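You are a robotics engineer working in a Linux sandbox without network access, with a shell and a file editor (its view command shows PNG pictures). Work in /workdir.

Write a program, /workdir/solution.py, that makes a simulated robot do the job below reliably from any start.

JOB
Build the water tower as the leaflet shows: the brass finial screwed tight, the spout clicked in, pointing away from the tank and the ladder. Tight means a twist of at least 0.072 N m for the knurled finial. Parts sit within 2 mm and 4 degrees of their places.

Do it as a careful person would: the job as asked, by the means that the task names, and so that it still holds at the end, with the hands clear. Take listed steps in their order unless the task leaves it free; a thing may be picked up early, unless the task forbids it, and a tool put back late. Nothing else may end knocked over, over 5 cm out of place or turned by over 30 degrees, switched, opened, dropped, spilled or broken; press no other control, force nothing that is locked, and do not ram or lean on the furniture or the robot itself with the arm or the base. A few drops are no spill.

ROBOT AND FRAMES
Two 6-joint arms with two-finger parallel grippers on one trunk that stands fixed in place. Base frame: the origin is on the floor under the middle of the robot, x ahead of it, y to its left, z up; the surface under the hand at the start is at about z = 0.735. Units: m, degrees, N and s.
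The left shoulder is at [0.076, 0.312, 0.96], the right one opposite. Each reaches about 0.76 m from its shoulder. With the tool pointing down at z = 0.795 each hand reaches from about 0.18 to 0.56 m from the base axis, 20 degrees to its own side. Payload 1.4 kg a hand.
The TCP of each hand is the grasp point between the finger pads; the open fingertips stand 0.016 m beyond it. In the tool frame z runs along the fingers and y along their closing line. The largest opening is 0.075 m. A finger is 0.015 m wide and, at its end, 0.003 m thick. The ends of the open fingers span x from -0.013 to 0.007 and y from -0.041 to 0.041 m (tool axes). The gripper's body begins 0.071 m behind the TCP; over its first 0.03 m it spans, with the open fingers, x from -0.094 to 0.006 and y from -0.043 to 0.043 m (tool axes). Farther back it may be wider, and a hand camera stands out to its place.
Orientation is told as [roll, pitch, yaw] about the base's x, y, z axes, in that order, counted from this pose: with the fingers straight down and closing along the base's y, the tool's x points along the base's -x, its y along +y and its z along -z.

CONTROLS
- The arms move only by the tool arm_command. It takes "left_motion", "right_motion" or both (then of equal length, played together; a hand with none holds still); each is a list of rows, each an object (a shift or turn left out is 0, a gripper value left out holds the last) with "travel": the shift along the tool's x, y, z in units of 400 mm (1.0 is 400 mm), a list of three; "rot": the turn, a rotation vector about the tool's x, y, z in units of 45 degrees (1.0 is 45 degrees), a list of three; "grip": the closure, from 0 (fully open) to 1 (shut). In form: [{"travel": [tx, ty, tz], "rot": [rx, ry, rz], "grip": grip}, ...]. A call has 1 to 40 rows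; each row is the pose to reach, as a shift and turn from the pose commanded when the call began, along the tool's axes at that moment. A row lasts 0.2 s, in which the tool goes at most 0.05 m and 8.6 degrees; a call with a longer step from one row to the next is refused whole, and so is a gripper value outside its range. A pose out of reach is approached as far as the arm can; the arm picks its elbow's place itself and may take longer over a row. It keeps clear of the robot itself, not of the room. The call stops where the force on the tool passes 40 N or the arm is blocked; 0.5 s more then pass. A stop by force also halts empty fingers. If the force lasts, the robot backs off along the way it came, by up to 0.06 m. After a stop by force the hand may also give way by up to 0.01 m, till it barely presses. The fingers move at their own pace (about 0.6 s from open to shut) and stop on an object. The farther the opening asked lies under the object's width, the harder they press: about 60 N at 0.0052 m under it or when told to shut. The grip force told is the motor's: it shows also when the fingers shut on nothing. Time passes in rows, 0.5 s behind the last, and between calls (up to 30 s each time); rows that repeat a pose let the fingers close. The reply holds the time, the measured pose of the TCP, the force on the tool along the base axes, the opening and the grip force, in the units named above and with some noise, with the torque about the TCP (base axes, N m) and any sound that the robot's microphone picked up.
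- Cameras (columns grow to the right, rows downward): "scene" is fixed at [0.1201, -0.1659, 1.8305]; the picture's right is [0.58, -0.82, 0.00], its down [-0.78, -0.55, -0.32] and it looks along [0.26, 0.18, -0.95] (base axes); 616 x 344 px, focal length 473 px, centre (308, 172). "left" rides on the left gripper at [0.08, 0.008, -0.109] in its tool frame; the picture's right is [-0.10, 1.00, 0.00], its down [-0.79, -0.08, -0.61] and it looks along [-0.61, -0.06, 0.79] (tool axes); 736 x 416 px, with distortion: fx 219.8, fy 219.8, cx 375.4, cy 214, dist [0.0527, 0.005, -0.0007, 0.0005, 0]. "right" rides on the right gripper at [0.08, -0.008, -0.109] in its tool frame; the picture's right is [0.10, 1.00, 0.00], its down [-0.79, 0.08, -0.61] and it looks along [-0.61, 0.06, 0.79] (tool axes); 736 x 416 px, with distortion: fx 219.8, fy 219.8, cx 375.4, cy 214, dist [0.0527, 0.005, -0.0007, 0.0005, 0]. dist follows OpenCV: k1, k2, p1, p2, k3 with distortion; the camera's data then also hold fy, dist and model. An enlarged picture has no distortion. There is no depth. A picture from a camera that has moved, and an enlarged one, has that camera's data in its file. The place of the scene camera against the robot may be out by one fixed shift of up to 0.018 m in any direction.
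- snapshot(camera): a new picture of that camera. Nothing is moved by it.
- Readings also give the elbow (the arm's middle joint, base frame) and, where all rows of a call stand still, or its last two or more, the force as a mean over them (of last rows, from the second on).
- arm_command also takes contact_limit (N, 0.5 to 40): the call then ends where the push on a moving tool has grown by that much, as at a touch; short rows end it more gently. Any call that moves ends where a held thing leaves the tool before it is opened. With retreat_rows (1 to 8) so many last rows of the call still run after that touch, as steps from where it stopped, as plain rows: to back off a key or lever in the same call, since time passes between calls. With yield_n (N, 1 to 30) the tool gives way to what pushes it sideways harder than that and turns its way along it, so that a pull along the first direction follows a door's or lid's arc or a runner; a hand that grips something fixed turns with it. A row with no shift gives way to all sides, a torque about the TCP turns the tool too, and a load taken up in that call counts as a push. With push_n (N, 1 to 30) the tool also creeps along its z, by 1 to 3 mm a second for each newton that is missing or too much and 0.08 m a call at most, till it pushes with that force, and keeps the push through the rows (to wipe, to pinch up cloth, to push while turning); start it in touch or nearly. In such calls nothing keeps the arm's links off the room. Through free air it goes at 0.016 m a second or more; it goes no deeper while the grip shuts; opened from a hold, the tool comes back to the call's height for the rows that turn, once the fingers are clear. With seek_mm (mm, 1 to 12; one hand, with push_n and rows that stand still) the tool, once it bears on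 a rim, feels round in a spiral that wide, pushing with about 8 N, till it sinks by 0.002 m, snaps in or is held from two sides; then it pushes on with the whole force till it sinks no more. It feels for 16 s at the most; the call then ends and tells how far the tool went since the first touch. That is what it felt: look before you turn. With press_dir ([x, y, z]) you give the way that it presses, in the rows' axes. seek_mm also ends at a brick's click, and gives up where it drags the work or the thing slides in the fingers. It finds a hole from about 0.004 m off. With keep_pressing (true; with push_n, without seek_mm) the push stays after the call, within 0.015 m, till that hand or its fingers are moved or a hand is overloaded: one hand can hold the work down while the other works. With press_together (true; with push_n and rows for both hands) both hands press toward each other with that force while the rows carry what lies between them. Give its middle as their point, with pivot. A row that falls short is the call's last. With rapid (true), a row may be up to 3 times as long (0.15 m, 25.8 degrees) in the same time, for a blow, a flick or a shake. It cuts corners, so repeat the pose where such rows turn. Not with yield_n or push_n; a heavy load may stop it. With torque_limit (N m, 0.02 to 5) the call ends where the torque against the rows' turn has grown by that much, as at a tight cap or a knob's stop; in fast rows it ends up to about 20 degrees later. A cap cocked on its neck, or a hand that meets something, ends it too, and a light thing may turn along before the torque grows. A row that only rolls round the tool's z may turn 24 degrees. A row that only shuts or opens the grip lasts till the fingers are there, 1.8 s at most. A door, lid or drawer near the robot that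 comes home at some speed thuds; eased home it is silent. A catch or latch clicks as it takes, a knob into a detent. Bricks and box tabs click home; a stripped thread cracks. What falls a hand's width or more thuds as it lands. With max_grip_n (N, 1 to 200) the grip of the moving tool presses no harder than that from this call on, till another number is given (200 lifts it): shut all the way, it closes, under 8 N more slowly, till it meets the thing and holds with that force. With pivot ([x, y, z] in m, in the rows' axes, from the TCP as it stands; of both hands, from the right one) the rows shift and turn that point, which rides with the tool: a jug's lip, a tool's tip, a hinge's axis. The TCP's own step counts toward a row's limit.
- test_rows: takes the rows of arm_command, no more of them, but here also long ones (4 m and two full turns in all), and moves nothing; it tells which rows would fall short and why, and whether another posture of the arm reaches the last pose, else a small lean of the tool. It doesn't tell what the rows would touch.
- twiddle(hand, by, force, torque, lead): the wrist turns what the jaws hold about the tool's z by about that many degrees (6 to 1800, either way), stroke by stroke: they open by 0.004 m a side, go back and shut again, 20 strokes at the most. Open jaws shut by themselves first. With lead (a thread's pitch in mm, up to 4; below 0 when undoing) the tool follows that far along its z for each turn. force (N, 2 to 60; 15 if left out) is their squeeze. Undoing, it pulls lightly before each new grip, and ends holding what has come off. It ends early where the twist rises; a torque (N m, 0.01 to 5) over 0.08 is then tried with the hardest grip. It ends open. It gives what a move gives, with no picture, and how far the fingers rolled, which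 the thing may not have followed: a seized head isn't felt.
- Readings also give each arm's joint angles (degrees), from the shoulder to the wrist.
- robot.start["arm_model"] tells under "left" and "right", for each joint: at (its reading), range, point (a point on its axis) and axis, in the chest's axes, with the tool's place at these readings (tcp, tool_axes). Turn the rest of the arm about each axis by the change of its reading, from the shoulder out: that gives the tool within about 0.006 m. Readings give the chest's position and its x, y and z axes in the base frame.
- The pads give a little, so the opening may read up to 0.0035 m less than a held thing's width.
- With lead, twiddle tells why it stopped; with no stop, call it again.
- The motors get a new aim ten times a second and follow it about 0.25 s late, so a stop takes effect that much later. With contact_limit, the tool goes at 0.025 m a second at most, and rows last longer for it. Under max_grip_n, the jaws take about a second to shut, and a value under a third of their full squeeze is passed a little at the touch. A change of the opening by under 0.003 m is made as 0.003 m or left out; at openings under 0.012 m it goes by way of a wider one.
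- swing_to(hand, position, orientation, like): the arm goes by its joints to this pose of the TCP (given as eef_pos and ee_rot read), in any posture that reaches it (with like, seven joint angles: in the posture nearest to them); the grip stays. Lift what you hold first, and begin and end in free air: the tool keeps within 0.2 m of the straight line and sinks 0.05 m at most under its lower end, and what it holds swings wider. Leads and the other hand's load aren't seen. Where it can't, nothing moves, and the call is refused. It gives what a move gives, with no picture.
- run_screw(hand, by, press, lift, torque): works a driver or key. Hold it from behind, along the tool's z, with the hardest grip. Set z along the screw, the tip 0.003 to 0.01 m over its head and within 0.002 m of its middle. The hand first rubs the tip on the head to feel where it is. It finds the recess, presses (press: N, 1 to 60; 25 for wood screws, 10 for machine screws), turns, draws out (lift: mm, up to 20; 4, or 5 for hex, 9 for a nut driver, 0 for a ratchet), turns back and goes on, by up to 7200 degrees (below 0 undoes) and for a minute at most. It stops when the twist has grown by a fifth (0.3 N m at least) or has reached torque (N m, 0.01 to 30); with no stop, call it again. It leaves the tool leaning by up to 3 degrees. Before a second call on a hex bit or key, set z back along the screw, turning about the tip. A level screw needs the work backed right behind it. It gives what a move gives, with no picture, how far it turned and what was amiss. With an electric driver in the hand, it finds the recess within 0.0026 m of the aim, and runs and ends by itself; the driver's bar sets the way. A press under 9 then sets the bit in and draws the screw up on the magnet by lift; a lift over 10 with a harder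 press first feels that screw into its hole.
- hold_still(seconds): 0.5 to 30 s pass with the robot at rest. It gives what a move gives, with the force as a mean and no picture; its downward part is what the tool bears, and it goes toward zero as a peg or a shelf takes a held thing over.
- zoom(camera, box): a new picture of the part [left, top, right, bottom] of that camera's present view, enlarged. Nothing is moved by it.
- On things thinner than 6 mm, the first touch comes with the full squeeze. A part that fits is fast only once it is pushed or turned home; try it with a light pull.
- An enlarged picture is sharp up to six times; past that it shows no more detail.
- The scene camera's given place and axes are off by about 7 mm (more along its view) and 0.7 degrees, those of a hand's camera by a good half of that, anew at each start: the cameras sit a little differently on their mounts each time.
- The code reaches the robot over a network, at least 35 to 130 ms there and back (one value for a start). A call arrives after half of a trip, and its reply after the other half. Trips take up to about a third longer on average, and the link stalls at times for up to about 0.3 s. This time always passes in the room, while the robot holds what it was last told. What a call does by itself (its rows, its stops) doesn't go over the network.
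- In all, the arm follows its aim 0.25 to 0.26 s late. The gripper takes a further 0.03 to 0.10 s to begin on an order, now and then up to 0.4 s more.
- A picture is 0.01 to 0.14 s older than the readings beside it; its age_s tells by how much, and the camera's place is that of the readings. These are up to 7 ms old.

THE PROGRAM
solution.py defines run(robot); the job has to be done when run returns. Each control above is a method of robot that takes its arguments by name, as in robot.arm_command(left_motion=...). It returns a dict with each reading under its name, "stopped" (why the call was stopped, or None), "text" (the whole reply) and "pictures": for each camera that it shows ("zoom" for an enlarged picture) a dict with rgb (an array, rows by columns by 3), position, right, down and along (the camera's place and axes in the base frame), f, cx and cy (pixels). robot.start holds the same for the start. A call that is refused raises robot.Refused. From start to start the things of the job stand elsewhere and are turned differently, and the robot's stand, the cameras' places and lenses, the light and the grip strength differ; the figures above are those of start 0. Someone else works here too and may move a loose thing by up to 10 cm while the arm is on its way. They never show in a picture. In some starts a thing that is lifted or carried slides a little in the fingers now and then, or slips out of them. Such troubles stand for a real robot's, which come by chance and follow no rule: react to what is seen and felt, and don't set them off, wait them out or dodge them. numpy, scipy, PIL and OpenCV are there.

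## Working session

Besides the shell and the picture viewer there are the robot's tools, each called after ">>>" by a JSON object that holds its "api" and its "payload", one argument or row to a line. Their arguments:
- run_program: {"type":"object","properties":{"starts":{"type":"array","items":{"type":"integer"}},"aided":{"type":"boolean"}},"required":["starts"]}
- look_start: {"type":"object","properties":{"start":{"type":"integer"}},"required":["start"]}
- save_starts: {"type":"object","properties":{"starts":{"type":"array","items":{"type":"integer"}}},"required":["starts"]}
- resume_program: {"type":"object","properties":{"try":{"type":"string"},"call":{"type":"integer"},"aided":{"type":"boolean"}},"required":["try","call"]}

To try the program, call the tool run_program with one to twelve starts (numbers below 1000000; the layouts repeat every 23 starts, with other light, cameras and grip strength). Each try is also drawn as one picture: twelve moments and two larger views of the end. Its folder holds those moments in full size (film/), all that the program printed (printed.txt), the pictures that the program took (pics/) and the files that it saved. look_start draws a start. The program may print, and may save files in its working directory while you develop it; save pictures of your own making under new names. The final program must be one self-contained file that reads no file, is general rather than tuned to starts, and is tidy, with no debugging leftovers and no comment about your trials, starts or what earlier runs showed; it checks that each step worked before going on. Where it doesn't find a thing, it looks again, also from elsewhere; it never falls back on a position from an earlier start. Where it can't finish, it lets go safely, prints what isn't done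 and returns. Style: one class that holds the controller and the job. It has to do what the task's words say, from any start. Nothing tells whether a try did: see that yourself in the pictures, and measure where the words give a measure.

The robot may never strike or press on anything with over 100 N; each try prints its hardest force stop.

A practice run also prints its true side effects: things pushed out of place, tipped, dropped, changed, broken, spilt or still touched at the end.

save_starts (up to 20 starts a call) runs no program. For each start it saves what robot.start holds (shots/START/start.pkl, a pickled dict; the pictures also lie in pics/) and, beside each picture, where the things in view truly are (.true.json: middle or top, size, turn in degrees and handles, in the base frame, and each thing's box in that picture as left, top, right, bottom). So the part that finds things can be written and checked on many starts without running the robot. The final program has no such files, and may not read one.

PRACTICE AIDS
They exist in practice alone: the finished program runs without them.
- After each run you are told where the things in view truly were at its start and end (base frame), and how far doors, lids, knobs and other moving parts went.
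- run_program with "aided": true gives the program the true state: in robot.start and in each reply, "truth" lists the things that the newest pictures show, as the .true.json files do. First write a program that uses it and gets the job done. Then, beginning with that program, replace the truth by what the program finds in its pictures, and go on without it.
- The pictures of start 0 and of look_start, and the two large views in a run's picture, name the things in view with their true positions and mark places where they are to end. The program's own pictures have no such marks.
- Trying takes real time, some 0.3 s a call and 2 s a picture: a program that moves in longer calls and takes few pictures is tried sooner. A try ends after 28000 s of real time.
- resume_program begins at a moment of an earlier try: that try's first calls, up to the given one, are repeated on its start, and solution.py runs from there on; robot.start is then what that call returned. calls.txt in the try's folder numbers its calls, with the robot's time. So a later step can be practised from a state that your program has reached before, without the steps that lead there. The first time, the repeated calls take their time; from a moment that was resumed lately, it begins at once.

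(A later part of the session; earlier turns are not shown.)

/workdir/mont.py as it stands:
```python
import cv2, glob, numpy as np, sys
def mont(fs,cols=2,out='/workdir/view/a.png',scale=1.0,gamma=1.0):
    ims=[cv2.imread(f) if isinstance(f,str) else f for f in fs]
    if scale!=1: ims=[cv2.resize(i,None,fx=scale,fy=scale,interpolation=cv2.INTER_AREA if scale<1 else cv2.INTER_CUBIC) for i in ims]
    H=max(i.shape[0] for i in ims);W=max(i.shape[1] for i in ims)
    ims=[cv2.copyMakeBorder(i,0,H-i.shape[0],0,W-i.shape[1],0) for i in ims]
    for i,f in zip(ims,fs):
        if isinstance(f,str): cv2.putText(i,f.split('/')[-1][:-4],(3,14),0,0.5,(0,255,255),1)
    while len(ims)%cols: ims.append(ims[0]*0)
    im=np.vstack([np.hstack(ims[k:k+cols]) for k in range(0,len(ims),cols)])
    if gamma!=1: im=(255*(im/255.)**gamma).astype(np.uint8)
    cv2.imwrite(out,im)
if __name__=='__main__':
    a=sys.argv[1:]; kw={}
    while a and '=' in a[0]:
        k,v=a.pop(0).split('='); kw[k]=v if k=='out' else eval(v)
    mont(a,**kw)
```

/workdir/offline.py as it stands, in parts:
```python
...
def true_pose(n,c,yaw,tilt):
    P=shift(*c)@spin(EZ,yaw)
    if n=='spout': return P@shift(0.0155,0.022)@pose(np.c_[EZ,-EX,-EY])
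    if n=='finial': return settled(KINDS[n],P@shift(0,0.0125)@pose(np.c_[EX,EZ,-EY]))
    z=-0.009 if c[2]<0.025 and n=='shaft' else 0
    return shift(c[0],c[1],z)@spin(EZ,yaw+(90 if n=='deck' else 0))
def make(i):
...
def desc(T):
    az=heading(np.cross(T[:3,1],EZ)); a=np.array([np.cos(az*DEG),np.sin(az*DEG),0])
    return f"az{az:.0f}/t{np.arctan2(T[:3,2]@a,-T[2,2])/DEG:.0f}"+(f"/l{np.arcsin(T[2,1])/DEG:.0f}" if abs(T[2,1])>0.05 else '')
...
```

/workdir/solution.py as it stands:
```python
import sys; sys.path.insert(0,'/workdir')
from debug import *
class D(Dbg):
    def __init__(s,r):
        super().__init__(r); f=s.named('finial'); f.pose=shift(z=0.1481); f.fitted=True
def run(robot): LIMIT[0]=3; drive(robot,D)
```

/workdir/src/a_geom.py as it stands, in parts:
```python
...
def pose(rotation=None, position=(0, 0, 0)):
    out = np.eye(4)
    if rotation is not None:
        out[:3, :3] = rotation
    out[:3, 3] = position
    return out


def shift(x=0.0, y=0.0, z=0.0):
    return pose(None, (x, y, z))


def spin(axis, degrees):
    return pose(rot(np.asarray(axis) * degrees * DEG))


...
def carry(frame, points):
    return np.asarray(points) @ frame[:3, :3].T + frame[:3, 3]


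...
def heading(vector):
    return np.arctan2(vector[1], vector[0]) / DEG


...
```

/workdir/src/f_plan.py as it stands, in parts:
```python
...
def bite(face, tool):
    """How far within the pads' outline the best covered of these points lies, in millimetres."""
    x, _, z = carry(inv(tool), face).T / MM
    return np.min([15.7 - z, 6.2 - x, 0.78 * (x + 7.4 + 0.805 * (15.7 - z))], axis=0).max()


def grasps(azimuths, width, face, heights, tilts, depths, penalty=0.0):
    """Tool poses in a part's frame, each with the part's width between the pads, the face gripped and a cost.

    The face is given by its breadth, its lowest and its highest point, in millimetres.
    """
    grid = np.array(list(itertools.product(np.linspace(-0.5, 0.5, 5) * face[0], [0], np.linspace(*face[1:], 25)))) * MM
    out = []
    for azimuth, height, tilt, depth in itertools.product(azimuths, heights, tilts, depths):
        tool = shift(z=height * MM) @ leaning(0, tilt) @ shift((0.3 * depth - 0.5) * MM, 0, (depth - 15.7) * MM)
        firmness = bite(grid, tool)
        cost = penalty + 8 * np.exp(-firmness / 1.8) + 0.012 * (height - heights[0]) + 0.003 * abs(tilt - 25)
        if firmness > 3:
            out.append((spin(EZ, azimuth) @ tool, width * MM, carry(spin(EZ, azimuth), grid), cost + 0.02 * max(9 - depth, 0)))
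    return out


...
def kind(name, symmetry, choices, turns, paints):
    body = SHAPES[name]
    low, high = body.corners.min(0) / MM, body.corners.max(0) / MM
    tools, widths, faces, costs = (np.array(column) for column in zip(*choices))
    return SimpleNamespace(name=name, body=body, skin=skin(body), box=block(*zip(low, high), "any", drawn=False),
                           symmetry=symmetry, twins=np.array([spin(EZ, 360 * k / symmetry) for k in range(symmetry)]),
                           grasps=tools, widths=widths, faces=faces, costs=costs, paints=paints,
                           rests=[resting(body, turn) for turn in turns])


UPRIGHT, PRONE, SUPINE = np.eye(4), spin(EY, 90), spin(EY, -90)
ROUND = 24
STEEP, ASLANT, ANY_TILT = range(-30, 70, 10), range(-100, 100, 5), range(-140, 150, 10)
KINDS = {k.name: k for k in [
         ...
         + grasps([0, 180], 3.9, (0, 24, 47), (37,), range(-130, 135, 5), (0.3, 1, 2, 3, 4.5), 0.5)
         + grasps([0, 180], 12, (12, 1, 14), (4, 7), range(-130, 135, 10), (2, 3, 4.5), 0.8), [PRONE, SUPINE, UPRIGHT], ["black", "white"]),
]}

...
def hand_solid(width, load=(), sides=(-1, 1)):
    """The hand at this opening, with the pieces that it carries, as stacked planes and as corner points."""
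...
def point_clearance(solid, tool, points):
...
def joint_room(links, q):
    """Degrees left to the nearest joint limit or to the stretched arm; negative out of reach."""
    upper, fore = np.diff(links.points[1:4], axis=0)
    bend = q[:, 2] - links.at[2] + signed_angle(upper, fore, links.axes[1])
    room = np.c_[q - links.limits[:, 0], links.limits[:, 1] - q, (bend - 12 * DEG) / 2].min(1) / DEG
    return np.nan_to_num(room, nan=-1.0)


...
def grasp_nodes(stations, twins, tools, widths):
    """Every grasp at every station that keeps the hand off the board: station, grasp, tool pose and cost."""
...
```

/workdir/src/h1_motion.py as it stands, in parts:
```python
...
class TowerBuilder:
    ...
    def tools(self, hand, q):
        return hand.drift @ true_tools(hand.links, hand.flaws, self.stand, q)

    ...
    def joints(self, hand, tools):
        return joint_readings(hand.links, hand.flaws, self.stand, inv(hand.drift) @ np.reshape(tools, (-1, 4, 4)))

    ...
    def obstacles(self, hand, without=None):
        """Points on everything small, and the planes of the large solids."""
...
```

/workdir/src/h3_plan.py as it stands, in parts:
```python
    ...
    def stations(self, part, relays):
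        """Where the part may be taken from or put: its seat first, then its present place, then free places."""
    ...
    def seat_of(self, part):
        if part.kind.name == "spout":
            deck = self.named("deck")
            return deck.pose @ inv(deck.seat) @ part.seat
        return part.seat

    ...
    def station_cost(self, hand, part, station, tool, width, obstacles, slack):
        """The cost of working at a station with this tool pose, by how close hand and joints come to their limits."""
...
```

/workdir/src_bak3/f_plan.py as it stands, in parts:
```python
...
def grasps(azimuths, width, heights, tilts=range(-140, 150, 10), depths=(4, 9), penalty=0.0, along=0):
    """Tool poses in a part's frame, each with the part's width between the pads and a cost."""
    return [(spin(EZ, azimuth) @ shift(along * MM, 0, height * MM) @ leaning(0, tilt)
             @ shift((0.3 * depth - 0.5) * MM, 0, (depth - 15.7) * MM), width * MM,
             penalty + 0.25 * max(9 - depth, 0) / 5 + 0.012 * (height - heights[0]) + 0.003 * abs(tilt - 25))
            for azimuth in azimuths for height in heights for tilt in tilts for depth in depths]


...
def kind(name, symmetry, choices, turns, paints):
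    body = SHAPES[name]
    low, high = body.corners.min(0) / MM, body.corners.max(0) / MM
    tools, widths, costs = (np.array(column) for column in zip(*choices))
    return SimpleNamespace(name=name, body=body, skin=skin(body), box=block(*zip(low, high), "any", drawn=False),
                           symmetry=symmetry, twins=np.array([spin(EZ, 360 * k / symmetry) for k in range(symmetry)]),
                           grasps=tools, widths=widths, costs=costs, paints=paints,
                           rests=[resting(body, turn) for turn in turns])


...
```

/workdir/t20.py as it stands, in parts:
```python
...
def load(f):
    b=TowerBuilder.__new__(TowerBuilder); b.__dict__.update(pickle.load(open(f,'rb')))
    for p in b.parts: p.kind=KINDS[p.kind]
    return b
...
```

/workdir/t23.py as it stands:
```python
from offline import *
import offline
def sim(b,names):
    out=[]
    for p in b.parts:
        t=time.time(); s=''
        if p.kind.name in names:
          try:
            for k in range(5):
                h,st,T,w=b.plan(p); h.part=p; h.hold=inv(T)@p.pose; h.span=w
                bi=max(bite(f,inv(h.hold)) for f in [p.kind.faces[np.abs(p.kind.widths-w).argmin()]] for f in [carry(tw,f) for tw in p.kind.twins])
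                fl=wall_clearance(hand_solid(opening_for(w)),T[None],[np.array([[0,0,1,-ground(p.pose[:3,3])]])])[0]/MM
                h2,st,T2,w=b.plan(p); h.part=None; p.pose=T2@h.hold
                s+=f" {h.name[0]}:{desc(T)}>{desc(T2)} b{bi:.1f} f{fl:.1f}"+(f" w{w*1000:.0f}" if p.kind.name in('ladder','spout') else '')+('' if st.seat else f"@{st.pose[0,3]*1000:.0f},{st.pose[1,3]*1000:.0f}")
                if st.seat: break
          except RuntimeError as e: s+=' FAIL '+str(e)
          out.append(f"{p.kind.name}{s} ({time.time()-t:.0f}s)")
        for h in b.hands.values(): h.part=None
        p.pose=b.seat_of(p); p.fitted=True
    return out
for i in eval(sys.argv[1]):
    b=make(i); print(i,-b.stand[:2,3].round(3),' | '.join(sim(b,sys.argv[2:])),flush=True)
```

```bash
cd /workdir && cat > t35.py <<'E'
from offline import *
b=make(22)
for p in b.parts: print(p.kind.name,(p.pose[:3,3]/MM).round(),round(heading(p.pose[:3,2])),round(heading(p.pose[:3,1])))
for p in b.parts[:-1]: p.pose=b.seat_of(p); p.fitted=True
part=b.parts[-1]; K=part.kind; st=b.stations(part,False); ob=b.obstacles(None,part)
n=grasp_nodes(st,K.twins,K.grasps,K.widths)
for h in b.hands.values():
    room=joint_room(h.links,b.joints(h,n.tools))
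    for k in (1,):
        idx=np.flatnonzero((n.place==k))
        print(h.name,k,len(idx),(room[idx]>1).sum())
        for i in idx[room[idx]>1][::3]:
            print('  ',desc(n.tools[i]),K.widths[n.grasp[i]],round(room[i]),b.station_cost(h,part,st[k],n.tools[i],K.widths[n.grasp[i]],ob,1.0))
E
python3 t35.py | head -70
```

```text
shaft [-21. 183.   0.] 0 -120
leg [ 25. 155.   0.] 0 90
leg [ 25. 200.   0.] 0 90
leg [ 25. 245.   0.] 0 90
leg [ 25. 290.   0.] 0 90
deck [-135. -301.    0.] 0 96
tank [   8. -195.    0.] 0 86
roof [-103. -161.    0.] 0 -164
finial [ -11. -324.    7.] -43 -133
ladder [-55. 300.   0.] 0 90
spout [52. 83.  5.] -180 90
right 1 54 4
   az0/t10 0.0039 6 inf
   az0/t20 0.012 11 inf
left 1 54 5
   az0/t5 0.0039 4 inf
   az0/t20 0.012 16 inf
```

```bash
cd /workdir && python3 -c "
import json
for c in ('scene','left','right'):
  for th in json.load(open(f'shots/22/pics/000_{c}.true.json'))['things']:
    if 'spout' in th['name'] or 'base' in th['name']: print(c,th)
import cv2,numpy as np
ims=[cv2.imread(f'shots/22/pics/000_{c}.png') for c in ('scene','left')]
for c,im in zip(('scene','left'),ims):
  for th in json.load(open(f'shots/22/pics/000_{c}.true.json'))['things']:
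    if 'spout' in th['name'] and 'box' in th:
      l,t,r,b=th['box']; cv2.imwrite(f'view/{c}.png',cv2.resize(im[max(t-40,0):b+40,max(l-50,0):r+50],None,fx=5,fy=5,interpolation=cv2.INTER_CUBIC))
"; python3 mont.py cols=2 view/scene.png view/left.png
```

```text
scene {'name': 'filler spout', 'centre': [0.495, 0.029, 0.749], 'size': [0.042, 0.012, 0.047], 'yaw': -90.0, 'tilt': 90, 'foot_top_z': [0.74, 0.758]}
scene {'name': 'tower base', 'centre': [0.465, -0.07, 0.822], 'size': [0.15, 0.096, 0.156], 'yaw': -90.0, 'tilt': 0, 'foot_top_z': [0.744, 0.899], 'box': [293, 152, 334, 203]}
left {'name': 'filler spout', 'centre': [0.495, 0.029, 0.749], 'size': [0.042, 0.012, 0.047], 'yaw': -90.0, 'tilt': 90, 'foot_top_z': [0.74, 0.758], 'box': [270, 212, 297, 235]}
left {'name': 'tower base', 'centre': [0.465, -0.07, 0.822], 'size': [0.15, 0.096, 0.156], 'yaw': -90.0, 'tilt': 0, 'foot_top_z': [0.744, 0.899], 'box': [148, 183, 275, 292]}
right {'name': 'filler spout', 'centre': [0.495, 0.029, 0.749], 'size': [0.042, 0.012, 0.047], 'yaw': -90.0, 'tilt': 90, 'foot_top_z': [0.74, 0.758], 'box': [390, 208, 409, 226]}
right {'name': 'tower base', 'centre': [0.465, -0.07, 0.822], 'size': [0.15, 0.096, 0.156], 'yaw': -90.0, 'tilt': 0, 'foot_top_z': [0.744, 0.899], 'box': [319, 182, 396, 261]}[ WARN:0@0.009] global loadsave.cpp:275 findDecoder imread_('view/scene.png'): can't open/read file: check file path/integrity
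Traceback (most recent call last):
  File "/workdir/mont.py", line 17, in <module>
    mont(a,**kw)
    ~~~~^^^^^^^^
  File "/workdir/mont.py", line 5, in mont
    H=max(i.shape[0] for i in ims);W=max(i.shape[1] for i in ims)
  File "/workdir/mont.py", line 5, in <genexpr>
    H=max(i.shape[0] for i in ims);W=max(i.shape[1] for i in ims)
          ^^^^^^^
AttributeError: 'NoneType' object has no attribute 'shape'
```

View /workdir/view/a.png

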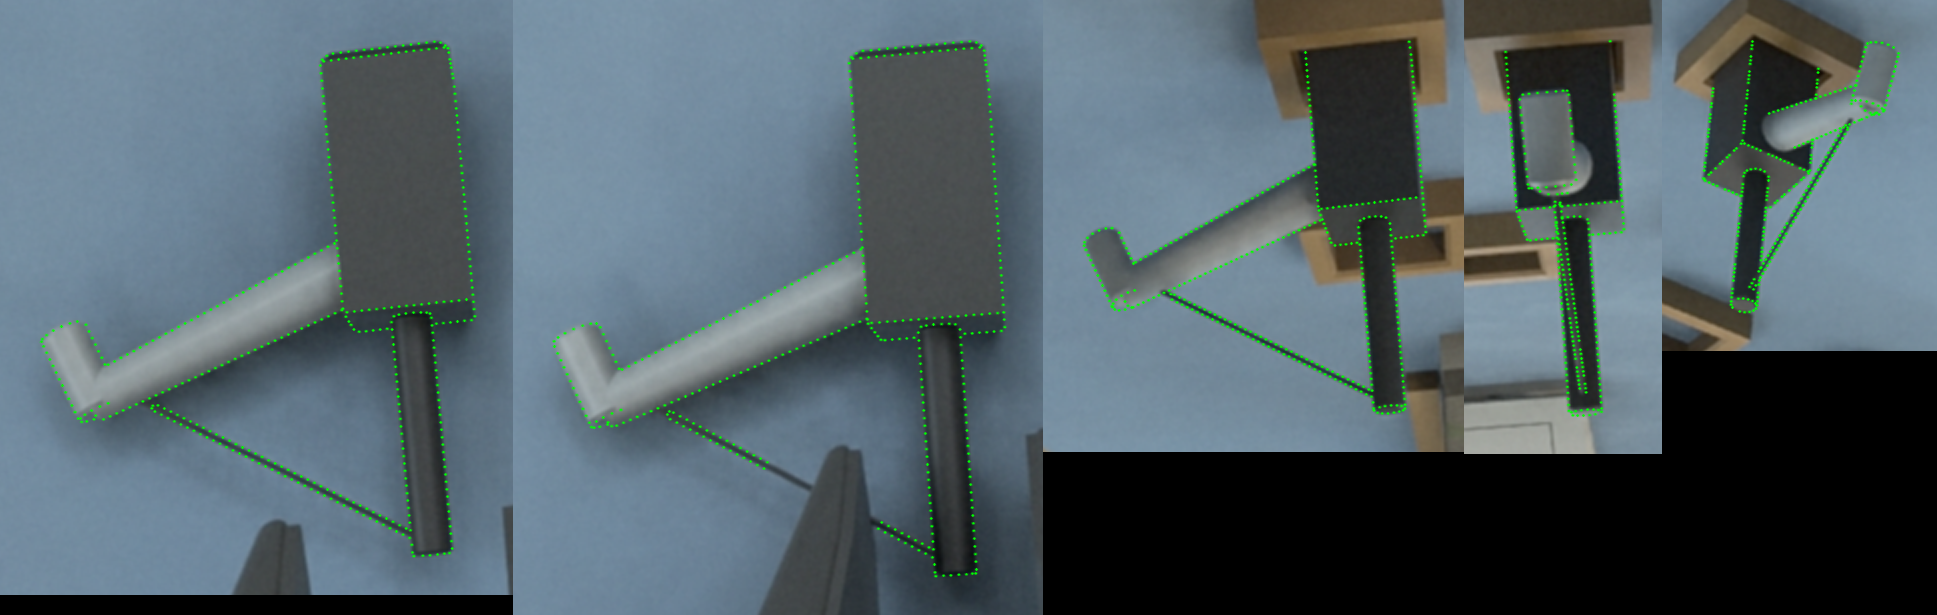

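View /workdir/view/left.png

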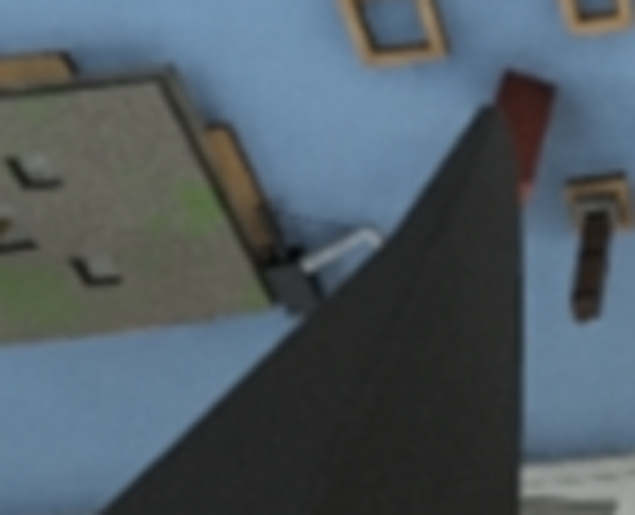

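```bash
cd /workdir && python3 - <<'E'
def sub(f,a,b,n=1):
    t=open(f).read(); assert t.count(a)>=1,(f,a); assert n==0 or t.count(a)==n,(f,a,t.count(a)); open(f,'w').write(t.replace(a,b))
sub('src/f_plan.py','def grasps(azimuths, width, face, heights, tilts, depths, penalty=0.0):','def grasps(azimuths, width, face, heights, tilts, depths, penalty=0.0, limb=np.eye(4)):')
sub('src/f_plan.py','''    """Tool poses in a part's frame, each with the part's width between the pads, the face gripped and a cost.

    The face is given by its breadth, its lowest and its highest point, in millimetres.''','''    """Tool poses in a part's frame, each with the part's width between the pads and a cost.

    The face gripped is given by its breadth, its lowest and its highest point, in millimetres, in the limb's frame.''')
sub('src/f_plan.py','''out.append((spin(EZ, azimuth) @ tool, width * MM, carry(spin(EZ, azimuth), grid), cost + 0.02 * max(9 - depth, 0)))''','''out.append((limb @ spin(EZ, azimuth) @ tool, width * MM, cost + 0.02 * max(9 - depth, 0)))''')
sub('src/f_plan.py','tools, widths, faces, costs = ','tools, widths, costs = ')
sub('src/f_plan.py','widths=widths, faces=faces, costs','widths=widths, costs')
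sub('src/f_plan.py','''range(-130, 135, 10), (2, 3, 4.5), 0.8), [PRONE''','''range(-130, 135, 10), (2, 3, 4.5), 0.8)
         + grasps([0, 180], 5.2, (0, 8, 26), (17,), range(-130, 135, 10), (2, 3, 4.5), 4.0, PIPE), [PRONE''')
sub('src/f_plan.py','ROUND = 24\n','PIPE = shift(0, 4 * MM, 18.6 * MM) @ spin(EX, -69.8)\nROUND = 24\n')
sub('t23.py',"""                bi=max(bite(f,inv(h.hold)) for f in [p.kind.faces[np.abs(p.kind.widths-w).argmin()]] for f in [carry(tw,f) for tw in p.kind.twins])
""","")
sub('t23.py'," b{bi:.1f}","")
E
python3 t23.py "[22,0,13]" spout; grep -n "faces" src/*.py | head
```

```text
22 [ 0.465 -0.07 ] spout FAIL no way to grasp the spout (1s)
0 [ 0.415 -0.12 ] spout r:az29/t0>az60/t0 f4.0 w12@1,-212 r:az-120/t-35>az90/t55 f1.3 w4@-55,215 l:az-90/t55>az0/t55 f23.9 w4 (10s)
13 [ 0.465 -0.02 ] spout r:az-30/t0>az90/t-0 f4.0 w12@-6,-208 r:az-90/t-35>az90/t55 f1.3 w4@-55,215 l:az-90/t50>az-0/t50 f30.0 w4 (9s)
src/b_shape.py:49:    faces = [unit(rays[:-1] + rays[1:]) * s[0] + EZ * s[1] for s in slopes]
src/b_shape.py:54:        edges += [(rings[k][i] * MM, rings[k][i + 1] * MM, faces[k - 1][i], faces[k][i], crease) for i in range(sides)]
src/b_shape.py:56:            edges += [(rings[k][i] * MM, rings[k + 1][i] * MM, faces[k][i - 1], faces[k][i], False) for i in range(sides)]
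```

```bash
cd /workdir && cat >> t35.py <<'E'
h=b.hands['left']
room=joint_room(h.links,b.joints(h,n.tools))
for i in np.flatnonzero((n.place==1)&(np.abs(K.widths[n.grasp]-.0052)<1e-5)):
    T=n.tools[i]; sol=hand_solid(0.013)
    print(desc(T),[round(joint_room(hh.links,b.joints(hh,T))[0]) for hh in b.hands.values()],round(point_clearance(sol,T,ob[0])/MM,1),round(point_clearance(sol,T,carry(part.pose,K.skin))/MM,1))
E
python3 t35.py | tail -n +12 | head -60
```

```text
right 1 62 6
   az0/t10 0.0039 6 inf
   az0/t20 0.012 11 inf
left 1 62 7
   az0/t5 0.0039 4 inf
   az0/t20 0.012 16 inf
   az-70/t20 0.005200000000000001 22 inf
az-70/t-20 [8, -1] -16.6 -0.5
az-70/t-10 [4, -1] -12.5 0.1
az-70/t10 [-1, 13] -7.3 2.3
az-70/t20 [-1, 22] 1.5 3.3
az110/t-20 [-1, -17] 8.0 -0.5
az110/t-10 [-1, -18] 7.8 -0.4
az110/t10 [-1, -23] 7.7 1.3
az110/t20 [-3, -1] 1.3 2.8
```

```bash
cd /workdir && sed -i 's/(17,), range(-130, 135, 10), (2, 3, 4.5), 4.0, PIPE)/(15, 20), range(-130, 135, 5), (1, 2, 3, 4.5), 4.0, PIPE)/' src/f_plan.py && sed -i 's/^for p in b.parts\[:-1\]/b.parts[-1].pose[2,3]=0.006\nfor p in b.parts[:-1]/' t35.py && python3 t35.py | tail -n +12 | head -70; sed -i "s/return P@shift(0.0155,0.022)@pose/return shift(z=max(0,0.006-c[2]) if c[0]>-0.165 else 0)@P@shift(0.0155,0.022)@pose/" offline.py; python3 t23.py "[22]" spout
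```

```text
right 1 212 51
   az0/t10 0.0039 6 inf
   az0/t20 0.0039 18 inf
   az0/t35 0.0039 30 inf
   az0/t50 0.0039 38 inf
   az0/t20 0.012 10 inf
   az0/t20 0.012 11 inf
   az-70/t-30 0.005200000000000001 9 inf
   az-70/t-25 0.005200000000000001 8 inf
   az-70/t-20 0.005200000000000001 8 inf
   az-70/t-10 0.005200000000000001 5 inf
   az-70/t-35 0.005200000000000001 9 inf
   az-70/t-25 0.005200000000000001 8 inf
   az-70/t-20 0.005200000000000001 7 inf
   az-70/t-15 0.005200000000000001 6 inf
   az-70/t-5 0.005200000000000001 1 inf
   az110/t35 0.005200000000000001 8 inf
   az110/t30 0.005200000000000001 5 inf
left 1 212 44
   az0/t5 0.0039 4 inf
   az0/t15 0.0039 18 inf
   az0/t25 0.0039 27 inf
   az0/t40 0.0039 36 inf
   az0/t50 0.0039 41 inf
   az0/t30 0.012 25 inf
   az0/t30 0.012 25 inf
   az-70/t10 0.005200000000000001 12 inf
   az-70/t20 0.005200000000000001 22 inf
   az-70/t35 0.005200000000000001 32 0.2272091875267793
   az-70/t45 0.005200000000000001 37 0.600046756289852
   az-70/t5 0.005200000000000001 6 inf
   az-70/t20 0.005200000000000001 23 inf
   az-70/t30 0.005200000000000001 30 inf
   az-70/t45 0.005200000000000001 38 inf
az-70/t-35 [9, -1] -16.7 -1.2
az-70/t-30 [9, -1] -16.9 -0.9
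az-70/t-30 [9, -1] -16.8 -0.9
az-70/t-25 [8, -1] -16.8 -0.5
az-70/t-25 [8, -1] -16.7 -0.5
az-70/t-20 [8, -1] -16.6 -0.5
az-70/t-20 [8, -1] -16.5 -0.5
az-70/t-20 [8, -1] -16.7 -0.5
az-70/t-15 [6, -1] -14.1 -0.3
az-70/t-15 [6, -1] -14.9 -0.5
az-70/t-10 [5, -1] -12.5 0.1
az-70/t-5 [2, -1] -12.5 0.0
az-70/t-5 [2, -1] -12.5 0.1
az-70/t0 [-4, -1] -11.8 0.3
az-70/t5 [-1, 4] -10.0 1.5
az-70/t5 [-1, 4] -10.0 1.5
az-70/t10 [-1, 12] -7.3 1.7
az-70/t15 [-1, 17] -3.8 2.2
az-70/t20 [-1, 22] 0.4 2.2
az-70/t20 [-1, 22] 0.4 2.2
az-70/t25 [-1, 26] 5.9 2.6
az-70/t30 [-1, 29] 7.6 3.3
az-70/t35 [-1, 32] 8.2 3.5
az-70/t35 [-1, 32] 7.6 3.3
az-70/t40 [-1, 35] 8.9 2.8
az-70/t45 [-1, 37] 9.3 1.9
az-70/t50 [-1, 39] 3.7 1.0
az-70/t-35 [9, -1] -17.0 -1.0
az-70/t-30 [9, -1] -16.9 -0.5
az-70/t-30 [9, -1] -16.5 -0.6
az-70/t-25 [8, -1] -17.0 -0.4
az-70/t-25 [8, -1] -16.9 -0.4
az-70/t-20 [7, -1] -16.8 0.1
az-70/t-20 [7, -1] -16.6 0.2
az-70/t-20 [7, -1] -16.9 0.2
az-70/t-15 [6, -1] -14.9 0.2
22 [ 0.465 -0.07 ] spout l:az-70/t35>az-40/t35 f1.7 w5@-83,98 l:az-150/t-35>az-90/t55 f1.3 w4@-55,215 l:az0/t40>az-90/t40 f11.4 w12 (9s)
```

```bash
cd /workdir && cp drv.py solution.py && cat solution.py && df -h /workdir | tail -1 && du -sh runs
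```

```text
import sys; sys.path.insert(0,'/workdir')
from debug import *
def run(robot): drive(robot)
/dev/vda        252G  4.6G   77G   6% /
3.1G	runs
```

>>> {"api": "run_program", "payload": {
  "starts": [0,22,3,9,11,16]
}}

```text
start 0: the program ran to its end; ended at 1733 s after 1011 calls; force stops 1, the hardest at 40 N; side effects: none; picture: runs/024_start0/film.png
truly, at the start (base frame, m): boarded pipe shaft middle [0.502, 0.147, 0.775], turned -24.0 degrees; timber leg middle [0.44, 0.17, 0.778], turned -90.0 degrees; timber leg middle [0.44, 0.125, 0.778], turned -90.0 degrees; timber leg middle [0.44, 0.08, 0.778], turned -90.0 degrees; timber leg middle [0.44, 0.035, 0.778], turned -90.0 degrees; plank deck middle [0.339, -0.325, 0.751], turned 97.0 degrees; stave tank middle [0.422, -0.277, 0.769], turned -109.0 degrees; conical roof middle [0.476, -0.421, 0.754], turned 127.0 degrees; ladder middle [0.36, 0.18, 0.79], turned -90.0 degrees; knurled finial middle [0.255, -0.334, 0.751], turned 12.0 degrees; filler spout middle [0.247, 0.075, 0.75], turned -61.0 degrees; tower base middle [0.415, -0.12, 0.822], turned -90.0 degrees; blue project board middle [0.51, -0.12, 0.742], turned -90.0 degrees; blue plug middle [0.52, 0.574, 0.741], turned 180.0 degrees; blue lead middle [0.54, 0.421, 0.737]; water tower leaflet middle [0.667, -0.12, 0.877], turned -90.0 degrees
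truly, at the end (base frame, m): boarded pipe shaft middle [0.416, -0.119, 0.783], turned -90.0 degrees; timber leg middle [0.395, -0.142, 0.786], turned -1.0 degrees; timber leg middle [0.395, -0.096, 0.786], turned -91.0 degrees; timber leg middle [0.437, -0.143, 0.786], turned 0.0 degrees; timber leg middle [0.437, -0.096, 0.786], turned 180.0 degrees; plank deck middle [0.416, -0.119, 0.821], turned -92.0 degrees; stave tank middle [0.416, -0.119, 0.848], turned -144.0 degrees; conical roof middle [0.416, -0.119, 0.883], turned -142.0 degrees; ladder middle [0.416, -0.178, 0.798], turned -91.0 degrees; knurled finial middle [0.416, -0.119, 0.905], turned 109.0 degrees; filler spout middle [0.417, -0.061, 0.84], turned -91.0 degrees; blue plug middle [0.52, 0.574, 0.741], turned 180.0 degrees; blue lead middle [0.54, 0.421, 0.737]; blue plug middle [0.56, 0.574, 0.741], turned -180.0 degrees; green club t-shirt middle [0.383, -0.78, 0.765], its own corners (two of the hem, then the upper outer ends) [[0.306, -0.759, 0.737], [0.372, -0.809, 0.74], [0.371, -0.866, 0.736], [0.328, -0.691, 0.736]], the middle of its top edge [0.482, -0.805, 0.744], 18% lying open; yellow plug middle [0.52, 0.686, 0.741], turned -180.0 degrees
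[795] finial Setback: the right hand was stopped: stopped in row 12 (right hand): the force on the tool passed its limit at 40 N (the readings are from after the stop); the commanded pose is now the measured one
   SOUND 1004 heard: snap
shaft:16m/3t@309 leg:2m/1t@359 leg:2m/1t@401 leg:2m/2t@451 leg:2m/1t@496 deck:2m/0t@556 tank:2m/0t@611 roof:2m/0t@655 finial:4m/0t@828 ladder:2m/3t@895 spout:6m/2t@1009
end calls 1011 pics 340 clock 1732.7 O [ 0.417 -0.132  0.744]
shaft*(0.2,-0.0,7.7;t0.1,y-0.2) leg*(21.1,23.1,8.1;t0.3,y-90.1) leg*(20.7,-23.1,8.0;t0.1,y90.1) leg*(-20.7,22.8,8.1;t0.1,y-0.0) leg*(-20.7,-23.2,8.0;t0.1,y88.7) deck*(0.4,-0.4,70.0;t0.0,y-0.1) tank*(-1.0,0.3,78.9;t0.5,y-30.4) roof*(-0.8,-0.1,129.0;t0.1,y89.5) finial*(0.0,0.0,148.2;t0.0,y0.0) ladder*(-0.0,-59.3,8.1;t0.1,y-0.9) spout*(0.5,42.6,73.0;t0.0,y-0.1)

start 22: the program ran to its end; ended at 1409 s after 822 calls; force stops 0; side effects: none; picture: runs/024_start22/film.png
truly, at the start (base frame, m): boarded pipe shaft middle [0.444, 0.113, 0.775], turned 150.0 degrees; timber leg middle [0.49, 0.22, 0.778], turned -90.0 degrees; timber leg middle [0.49, 0.175, 0.778], turned -90.0 degrees; timber leg middle [0.49, 0.13, 0.778], turned -90.0 degrees; timber leg middle [0.49, 0.085, 0.778], turned -90.0 degrees; plank deck middle [0.33, -0.371, 0.751], turned -84.0 degrees; stave tank middle [0.473, -0.265, 0.769], turned -4.0 degrees; conical roof middle [0.362, -0.231, 0.754], turned 106.0 degrees; ladder middle [0.41, 0.23, 0.79], turned -90.0 degrees; knurled finial middle [0.463, -0.403, 0.751], turned 47.0 degrees; filler spout middle [0.495, 0.029, 0.749], turned -90.0 degrees; tower base middle [0.465, -0.07, 0.822], turned -90.0 degrees; blue project board middle [0.56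, -0.07, 0.742], turned -90.0 degrees; blue lead middle [0.59, 0.471, 0.737]
truly, at the end (base frame, m): boarded pipe shaft middle [0.466, -0.069, 0.783], turned 89.0 degrees; timber leg middle [0.444, -0.092, 0.786], turned -90.0 degrees; timber leg middle [0.445, -0.046, 0.786], turned -91.0 degrees; timber leg middle [0.487, -0.093, 0.786], turned 0.0 degrees; timber leg middle [0.487, -0.046, 0.786], turned 180.0 degrees; plank deck middle [0.466, -0.069, 0.821], turned -90.0 degrees; stave tank middle [0.466, -0.069, 0.848], turned -27.0 degrees; conical roof middle [0.466, -0.068, 0.883], turned 57.0 degrees; ladder middle [0.466, -0.128, 0.798], turned -90.0 degrees; knurled finial middle [0.466, -0.069, 0.905], turned 118.0 degrees; filler spout middle [0.495, 0.028, 0.749], turned -90.0 degrees; tower base middle [0.466, -0.069, 0.822], turned -90.0 degrees; blue project board middle [0.56, -0.07, 0.742], turned -90.0 degrees; water tower leaflet middle [0.717, -0.07, 0.877], turned -90.0 degrees
[822] spout Setback: no way to grasp the spout
[822] spout Setback: no way to grasp the spout
[822] spout Setback: no way to grasp the spout
[822] spout Setback: no way to grasp the spout
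[822] spout Setback: no way to grasp the spout
[822] spout Traceback (most recent call last):
  File "<all>", line 1534, in plan
    return self.plan(part, relays=True)
           ~~~~~~~~~^^^^^^^^^^^^^^^^^^^
  File "/workdir/debug.py", line 60, in plan
    t=time.time(); r=super().plan(part,relays)
                     ~~~~~~~~~~~~^^^^^^^^^^^^^
  File "<all>", line 1536, in plan
    raise RuntimeError(f"no way to grasp the {part_kind.name}")
RuntimeError: no way to grasp the spout

During handling of the above exception, another exception occurred:

Traceback (most recent call last):
  File "/workdir/debug.py", line 77, in install
    try: super().install(part)
         ~~~~~~~~~~~~~~~^^^^^^
  File "/workdir/debug.py", line 72, in advance
    if s.setbacks>LIMIT[0]: raise KeyError('too many setbacks: '+str(e))
                            ^^^^^^^^^^^^^^^^^^^^^^^^^^^^^^^^^^^^^^^^^^^^
KeyError: 'too many setbacks: no way to grasp the spout'
shaft:2m/3t@141 leg:2m/1t@182 leg:4m/1t@255 leg:2m/1t@299 leg:2m/4t@380 deck:2m/0t@446 tank:2m/0t@509 roof:2m/0t@552 finial:3m/0t@734 ladder:6m/3t@822 spout:6m/0t@822
end calls 822 pics 249 clock 1409.2 O [ 0.471 -0.078  0.744]
shaft*(0.1,0.1,7.5;t0.1,y0.1) leg*(21.2,23.0,8.0;t0.1,y-89.7) leg*(21.0,-23.1,8.0;t0.3,y89.5) leg*(-20.9,23.3,8.0;t0.2,y-0.4) leg*(-20.8,-23.2,8.0;t0.1,y0.5) deck*(-0.3,0.4,69.9;t0.2,y0.3) tank*(0.7,0.2,78.9;t0.3,y-14.7) roof*(-0.6,0.1,128.9;t0.2,y-44.5) finial*(0.0,0.0,147.9;t0.0,y0.0) ladder*(0.2,-59.3,8.2;t0.7,y-0.0) spout(52.8,84.0,7.4;t89.8,y88.8)

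start 3: the program ran to its end; ended at 2280 s after 1127 calls; force stops 0; side effects: none; picture: runs/024_start3/film.png
truly, at the start (base frame, m): boarded pipe shaft middle [0.353, 0.251, 0.775], turned 65.0 degrees; timber leg middle [0.54, 0.27, 0.778], turned -90.0 degrees; timber leg middle [0.54, 0.225, 0.778], turned -90.0 degrees; timber leg middle [0.54, 0.18, 0.778], turned -90.0 degrees; timber leg middle [0.54, 0.135, 0.778], turned -90.0 degrees; plank deck middle [0.426, -0.171, 0.751], turned 38.0 degrees; stave tank middle [0.4, -0.287, 0.769], turned -9.0 degrees; conical roof middle [0.587, -0.295, 0.754], turned -105.0 degrees; ladder middle [0.46, 0.28, 0.79], turned -90.0 degrees; knurled finial middle [0.497, -0.279, 0.751], turned -115.0 degrees; filler spout middle [0.37, 0.155, 0.75], turned 156.0 degrees; tower base middle [0.515, -0.02, 0.822], turned -90.0 degrees; green club t-shirt middle [0.484, -0.68, 0.765], its own corners (two of the hem, then the upper outer ends) [[0.406, -0.659, 0.737], [0.472, -0.709, 0.74], [0.471, -0.766, 0.736], [0.429, -0.591, 0.736]], the middle of its top edge [0.582, -0.705, 0.744], 18% lying open; blue project board middle [0.61, -0.02, 0.742], turned -90.0 degrees
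truly, at the end (base frame, m): boarded pipe shaft middle [0.515, -0.019, 0.783], turned 0.0 degrees; timber leg middle [0.494, -0.042, 0.786], turned -90.0 degrees; timber leg middle [0.494, 0.004, 0.786], turned -91.0 degrees; timber leg middle [0.536, 0.003, 0.786], turned 180.0 degrees; plank deck middle [0.515, -0.019, 0.821], turned -92.0 degrees; stave tank middle [0.515, -0.019, 0.848], turned 70.0 degrees; conical roof middle [0.514, -0.019, 0.883], turned -113.0 degrees; ladder middle [0.515, -0.078, 0.798], turned -90.0 degrees; knurled finial middle [0.515, -0.019, 0.905], turned -178.0 degrees; filler spout middle [0.371, 0.155, 0.75], turned 156.0 degrees; tower base middle [0.515, -0.019, 0.822], turned -90.0 degrees; blue project board middle [0.61, -0.02, 0.742], turned -90.0 degrees; water tower leaflet middle [0.767, -0.02, 0.877], turned -90.0 degrees; green club t-shirt middle [0.484, -0.68, 0.765], its own corners (two of the hem, then the upper outer ends) [[0.406, -0.659, 0.737], [0.472, -0.709, 0.74], [0.471, -0.766, 0.736], [0.429, -0.591, 0.736]], the middle of its top edge [0.582, -0.705, 0.744], 18% lying open
   SOUND 671 right hand out of reach, approached as far as the arm can: row 2 (row 2: the arm would meet the other arm; short by 0.005 m and 0.0 degrees)
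[671] finial Setback: the right hand was stopped: out of reach
[933] spout Setback: the spout is not to be seen
[981] spout Setback: the spout is not to be seen
[1030] spout Setback: the spout is not to be seen
[1079] spout Setback: the spout is not to be seen
[1127] spout Traceback (most recent call last):
  File "/workdir/debug.py", line 68, in advance
    try: super().advance(part)
         ~~~~~~~~~~~~~~~^^^^^^
  File "<all>", line 1936, in advance
    self.find(part)
    ~~~~~~~~~^^^^^^
  File "<all>", line 1564, in find
    raise RuntimeError(f"the {part.kind.name} is not to be seen")
RuntimeError: the spout is not to be seen

During handling of the above exception, another exception occurred:

Traceback (most recent call last):
  File "/workdir/debug.py", line 77, in install
    try: super().install(part)
         ~~~~~~~~~~~~~~~^^^^^^
  File "/workdir/debug.py", line 72, in advance
    if s.setbacks>LIMIT[0]: raise KeyError('too many setbacks: '+str(e))
                            ^^^^^^^^^^^^^^^^^^^^^^^^^^^^^^^^^^^^^^^^^^^^
KeyError: 'too many setbacks: the spout is not to be seen'
shaft:2m/3t@167 leg:2m/1t@205 leg:4m/1t@285 leg:2m/2t@345 leg:2m/2t@397 deck:4m/0t@518 tank:3m/0t@571 roof:2m/0t@632 finial:3m/0t@817 ladder:2m/2t@883 spout:5m/0t@1127
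end calls 1127 pics 384 clock 2280.3 O [ 0.501 -0.012  0.744]
shaft*(-0.2,0.1,7.6;t0.1,y0.1) leg*(20.9,22.9,8.0;t0.1,y-90.2) leg*(21.2,-22.7,8.0;t0.0,y89.9) leg*(-20.6,22.7,8.0;t0.1,y-1.1) leg*(-21.0,-22.9,8.0;t0.2,y0.1) deck*(-0.3,0.5,70.0;t0.0,y0.2) tank*(-0.6,0.5,78.8;t0.1,y89.9) roof*(0.3,0.5,127.9;t0.9,y-0.2) finial*(0.0,0.0,147.7;t0.0,y0.0) ladder*(0.7,-58.8,8.4;t0.7,y0.1) spout?

start 9: the program ran to its end; ended at 1521 s after 922 calls; force stops 0; side effects: none; picture: runs/024_start9/film.png
truly, at the start (base frame, m): boarded pipe shaft middle [0.303, -0.146, 0.775], turned -19.0 degrees; timber leg middle [0.49, 0.27, 0.778], turned -90.0 degrees; timber leg middle [0.49, 0.225, 0.778], turned -90.0 degrees; timber leg middle [0.49, 0.18, 0.778], turned -90.0 degrees; timber leg middle [0.49, 0.135, 0.778], turned -90.0 degrees; plank deck middle [0.346, -0.369, 0.751], turned 105.0 degrees; stave tank middle [0.516, -0.297, 0.769], turned 0.0 degrees; conical roof middle [0.412, -0.175, 0.754], turned -122.0 degrees; ladder middle [0.41, 0.28, 0.79], turned -90.0 degrees; knurled finial middle [0.506, -0.373, 0.751], turned 129.0 degrees; filler spout middle [0.578, 0.135, 0.75], turned 20.0 degrees; green club t-shirt middle [0.433, -0.68, 0.765], its own corners (two of the hem, then the upper outer ends) [[0.356, -0.659, 0.737], [0.422, -0.709, 0.74], [0.421, -0.766, 0.736], [0.378, -0.591, 0.736]], the middle of its top edge [0.532, -0.705, 0.744], 18% lying open
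truly, at the end (base frame, m): boarded pipe shaft middle [0.465, -0.019, 0.783], turned 90.0 degrees; timber leg middle [0.444, -0.043, 0.786], turned -90.0 degrees; timber leg middle [0.444, 0.003, 0.786], turned -90.0 degrees; timber leg middle [0.486, -0.043, 0.786], turned 0.0 degrees; timber leg middle [0.486, 0.003, 0.786], turned 180.0 degrees; plank deck middle [0.465, -0.02, 0.821], turned -91.0 degrees; stave tank middle [0.465, -0.02, 0.848], turned 11.0 degrees; conical roof middle [0.466, -0.02, 0.883], turned -81.0 degrees; ladder middle [0.465, -0.078, 0.798], turned -91.0 degrees; knurled finial middle [0.465, -0.019, 0.905], turned -125.0 degrees; filler spout middle [0.465, 0.038, 0.84], turned -91.0 degrees; green club t-shirt middle [0.433, -0.68, 0.765], its own corners (two of the hem, then the upper outer ends) [[0.356, -0.659, 0.737], [0.422, -0.709, 0.74], [0.421, -0.766, 0.736], [0.378, -0.591, 0.736]], the middle of its top edge [0.532, -0.705, 0.744], 18% lying open; blue lead middle [0.59, 0.521, 0.737]
   SOUND 107 left hand out of reach, approached as far as the arm can: row 1 (row 1: the arm would meet the other arm; short by 0.003 m and 0.0 degrees)
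[107] shaft Setback: the left hand was stopped: out of reach
   SOUND 829 left hand out of reach, approached as far as the arm can: row 1 (row 1: the arm would meet the other arm; short by 0.006 m and 0.0 degrees)
[829] spout Setback: the left hand was stopped: out of reach
   SOUND 915 heard: snap
shaft:3m/2t@157 leg:2m/1t@197 leg:2m/1t@243 leg:2m/1t@285 leg:2m/1t@324 deck:2m/0t@425 tank:2m/0t@489 roof:2m/0t@531 finial:4m/0t@741 ladder:2m/1t@781 spout:7m/3t@920
end calls 922 pics 279 clock 1520.8 O [ 0.459 -0.036  0.744]
shaft*(0.2,0.0,7.6;t0.3,y178.7) leg*(21.0,23.0,8.0;t0.2,y-90.9) leg*(20.8,-22.8,8.0;t0.0,y89.5) leg*(-20.6,22.8,8.0;t0.0,y0.1) leg*(-20.9,-23.1,8.0;t0.2,y-0.1) deck*(-0.5,0.5,69.9;t0.1,y-0.1) tank*(-0.8,-0.2,79.0;t0.2,y14.9) roof*(-0.8,0.4,128.8;t0.1,y59.9) finial*(0.0,0.0,148.6;t0.0,y0.0) ladder*(0.0,-58.6,8.1;t0.1,y-0.1) spout*(-0.4,43.5,72.9;t0.1,y-0.1)

start 11: the program ran to its end; ended at 1511 s after 940 calls; force stops 0; side effects: tower leg2 is still touched; picture: runs/024_start11/film.png
truly, at the start (base frame, m): boarded pipe shaft middle [0.39, -0.04, 0.775], turned 66.0 degrees; timber leg middle [0.54, 0.17, 0.778], turned -90.0 degrees; timber leg middle [0.54, 0.125, 0.778], turned -90.0 degrees; timber leg middle [0.54, 0.08, 0.778], turned -90.0 degrees; timber leg middle [0.54, 0.035, 0.778], turned -90.0 degrees; plank deck middle [0.395, -0.45, 0.751], turned 1.0 degrees; stave tank middle [0.558, -0.266, 0.769], turned 69.0 degrees; conical roof middle [0.576, -0.364, 0.754], turned 77.0 degrees; ladder middle [0.46, 0.18, 0.79], turned -90.0 degrees; knurled finial middle [0.51, -0.471, 0.751], turned 6.0 degrees; filler spout middle [0.542, 0.229, 0.75], turned 74.0 degrees; blue lead middle [0.64,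 0.422, 0.737]; tower base middle [0.515, -0.12, 0.822], turned -90.0 degrees; green club t-shirt middle [0.484, -0.78, 0.765], its own corners (two of the hem, then the upper outer ends) [[0.406, -0.759, 0.737], [0.473, -0.809, 0.74], [0.471, -0.866, 0.736], [0.429, -0.691, 0.736]], the middle of its top edge [0.582, -0.805, 0.744], 18% lying open
truly, at the end (base frame, m): boarded pipe shaft middle [0.494, -0.118, 0.786], turned 0.0 degrees; timber leg middle [0.54, 0.171, 0.778], turned -90.0 degrees; timber leg middle [0.54, 0.126, 0.778], turned -90.0 degrees; timber leg middle [0.536, -0.139, 0.793], turned 0.0 degrees; timber leg middle [0.599, -0.043, 0.749], turned -178.0 degrees; plank deck middle [0.395, -0.449, 0.751], turned 1.0 degrees; stave tank middle [0.558, -0.265, 0.769], turned 69.0 degrees; conical roof middle [0.576, -0.363, 0.754], turned 77.0 degrees; ladder middle [0.46, 0.181, 0.79], turned -90.0 degrees; knurled finial middle [0.51, -0.473, 0.751], turned -85.0 degrees; filler spout middle [0.542, 0.23, 0.75], turned 74.0 degrees; tower base middle [0.497, -0.118, 0.825], turned -90.0 degrees; blue project board middle [0.61, -0.119, 0.742], turned -90.0 degrees; water tower leaflet middle [0.767, -0.119, 0.877], turned -90.0 degrees
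   SOUND 301 right hand out of reach, approached as far as the arm can: row 12 (row 12: the arm would meet the other arm; short by 0.003 m and 1.0 degrees)
[301] leg Setback: the right hand was stopped: out of reach
[470] leg Setback: the leg does not go into its socket
[576] leg Setback: the leg does not go into its socket
[695] leg Setback: the leg does not go into its socket
[809] leg Setback: the leg does not go into its socket
[940] leg Traceback (most recent call last):
  File "<all>", line 1809, in set_down
    target = self.enter(hand, station, target)
  File "<all>", line 1788, in enter
    self.plug_in(hand, target, station.mouths[-1], station.seat)
    ~~~~~~~~~~~~^^^^^^^^^^^^^^^^^^^^^^^^^^^^^^^^^^^^^^^^^^^^^^^^
  File "<all>", line 1762, in plug_in
    raise RuntimeError(f"the {hand.part.kind.name} does not go into its socket")
RuntimeError: the leg does not go into its socket

During handling of the above exception, another exception occurred:

Traceback (most recent call last):
  File "/workdir/debug.py", line 77, in install
    try: super().install(part)
         ~~~~~~~~~~~~~~~^^^^^^
  File "/workdir/debug.py", line 72, in advance
    if s.setbacks>LIMIT[0]: raise KeyError('too many setbacks: '+str(e))
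                            ^^^^^^^^^^^^^^^^^^^^^^^^^^^^^^^^^^^^^^^^^^^^
KeyError: 'too many setbacks: the leg does not go into its socket'
shaft:2m/2t@125 leg:2m/1t@170 leg:11m/70t@940
end calls 940 pics 315 clock 1511.1 O [ 0.519 -0.102  0.744]
shaft*(0.3,-0.0,7.6;t0.0,y90.2) leg*(20.8,22.7,8.0;t0.0,y-89.8) leg(-66.3,-202.1,-0.0;t0.3,y-60.0) leg(25.0,245.0,0.0;t0.0,y0.0) leg(25.0,290.0,0.0;t0.0,y0.0) deck(-120.4,-331.4,4.7;t0.5,y90.6) tank(46.0,-146.1,-2.4;t0.6,y2.2) roof(60.9,-245.6,2.9;t0.5,y-0.1) finial(-17.1,-355.0,7.3;t90.0,y-174.6) ladder(-55.0,300.0,0.0;t0.0,y0.0) spout(9.5,370.3,5.4;t90.3,y-8.3)

start 16: the program ran to its end; ended at 1711 s after 990 calls; force stops 1, the hardest at 40 N; side effects: none; picture: runs/024_start16/film.png
truly, at the start (base frame, m): boarded pipe shaft middle [0.303, 0.044, 0.775], turned -148.0 degrees; timber leg middle [0.44, 0.22, 0.778], turned -90.0 degrees; timber leg middle [0.44, 0.175, 0.778], turned -90.0 degrees; timber leg middle [0.44, 0.13, 0.778], turned -90.0 degrees; timber leg middle [0.44, 0.085, 0.778], turned -90.0 degrees; plank deck middle [0.377, -0.438, 0.751], turned 159.0 degrees; stave tank middle [0.421, -0.278, 0.769], turned 41.0 degrees; conical roof middle [0.296, -0.234, 0.754], turned -122.0 degrees; ladder middle [0.36, 0.23, 0.79], turned -90.0 degrees; knurled finial middle [0.399, -0.218, 0.751], turned 97.0 degrees; filler spout middle [0.328, -0.061, 0.75], turned 34.0 degrees; tower base middle [0.415, -0.07, 0.822], turned -90.0 degrees; blue project board middle [0.51, -0.07, 0.742], turned -90.0 degrees
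truly, at the end (base frame, m): boarded pipe shaft middle [0.416, -0.069, 0.783], turned 90.0 degrees; timber leg middle [0.394, -0.092, 0.786], turned 180.0 degrees; timber leg middle [0.395, -0.046, 0.786], turned -90.0 degrees; timber leg middle [0.436, -0.093, 0.786], turned -1.0 degrees; timber leg middle [0.437, -0.047, 0.786], turned 179.0 degrees; plank deck middle [0.416, -0.069, 0.821], turned -92.0 degrees; stave tank middle [0.415, -0.07, 0.848], turned 6.0 degrees; conical roof middle [0.415, -0.07, 0.883], turned -176.0 degrees; ladder middle [0.415, -0.128, 0.798], turned -91.0 degrees; knurled finial middle [0.415, -0.069, 0.905], turned 97.0 degrees; filler spout middle [0.418, -0.011, 0.84], turned -92.0 degrees; green club t-shirt middle [0.384, -0.73, 0.765], its own corners (two of the hem, then the upper outer ends) [[0.306, -0.709, 0.737], [0.372, -0.759, 0.74], [0.371, -0.816, 0.736], [0.329, -0.641, 0.736]], the middle of its top edge [0.482, -0.755, 0.744], 18% lying open; blue lead middle [0.54, 0.471, 0.737]; blue plug middle [0.52, 0.625, 0.741], turned -180.0 degrees; blue plug middle [0.56, 0.625, 0.741], turned -180.0 degrees
   SOUND 334 left hand out of reach, approached as far as the arm can: row 21 (row 21: the arm would meet the other arm; short by 0.004 m and 1.0 degrees)
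[334] leg Setback: the left hand was stopped: out of reach
[599] roof Setback: the roof does not slide down the rod
[781] finial Setback: the right hand was stopped: stopped in row 1 (right hand): the force on the tool passed its limit at 40 N (the readings are from after the stop); the commanded pose is now the measured one
   SOUND 983 heard: snap
shaft:2m/2t@122 leg:2m/2t@176 leg:2m/1t@220 leg:2m/3t@292 leg:5m/3t@396 deck:2m/0t@453 tank:2m/0t@504 roof:3m/0t@641 finial:4m/0t@818 ladder:2m/2t@866 spout:6m/3t@988
end calls 990 pics 304 clock 1711.0 O [ 0.423 -0.078  0.744]
shaft*(-0.1,-0.2,7.7;t0.1,y-89.5) leg*(20.8,23.0,8.0;t0.1,y-90.1) leg*(20.8,-22.9,8.0;t0.2,y90.2) leg*(-20.8,22.8,8.0;t0.1,y-0.4) leg*(-20.9,-22.8,8.0;t0.0,y-89.7) deck*(0.3,0.2,69.9;t0.1,y0.2) tank*(-0.6,-0.7,78.8;t0.5,y-30.5) roof*(-0.4,-0.3,129.1;t0.2,y-45.7) finial*(0.0,0.0,148.0;t0.0,y0.0) ladder*(0.1,-59.0,8.1;t0.0,y-0.3) spout*(0.1,43.2,73.0;t0.1,y0.2)
```

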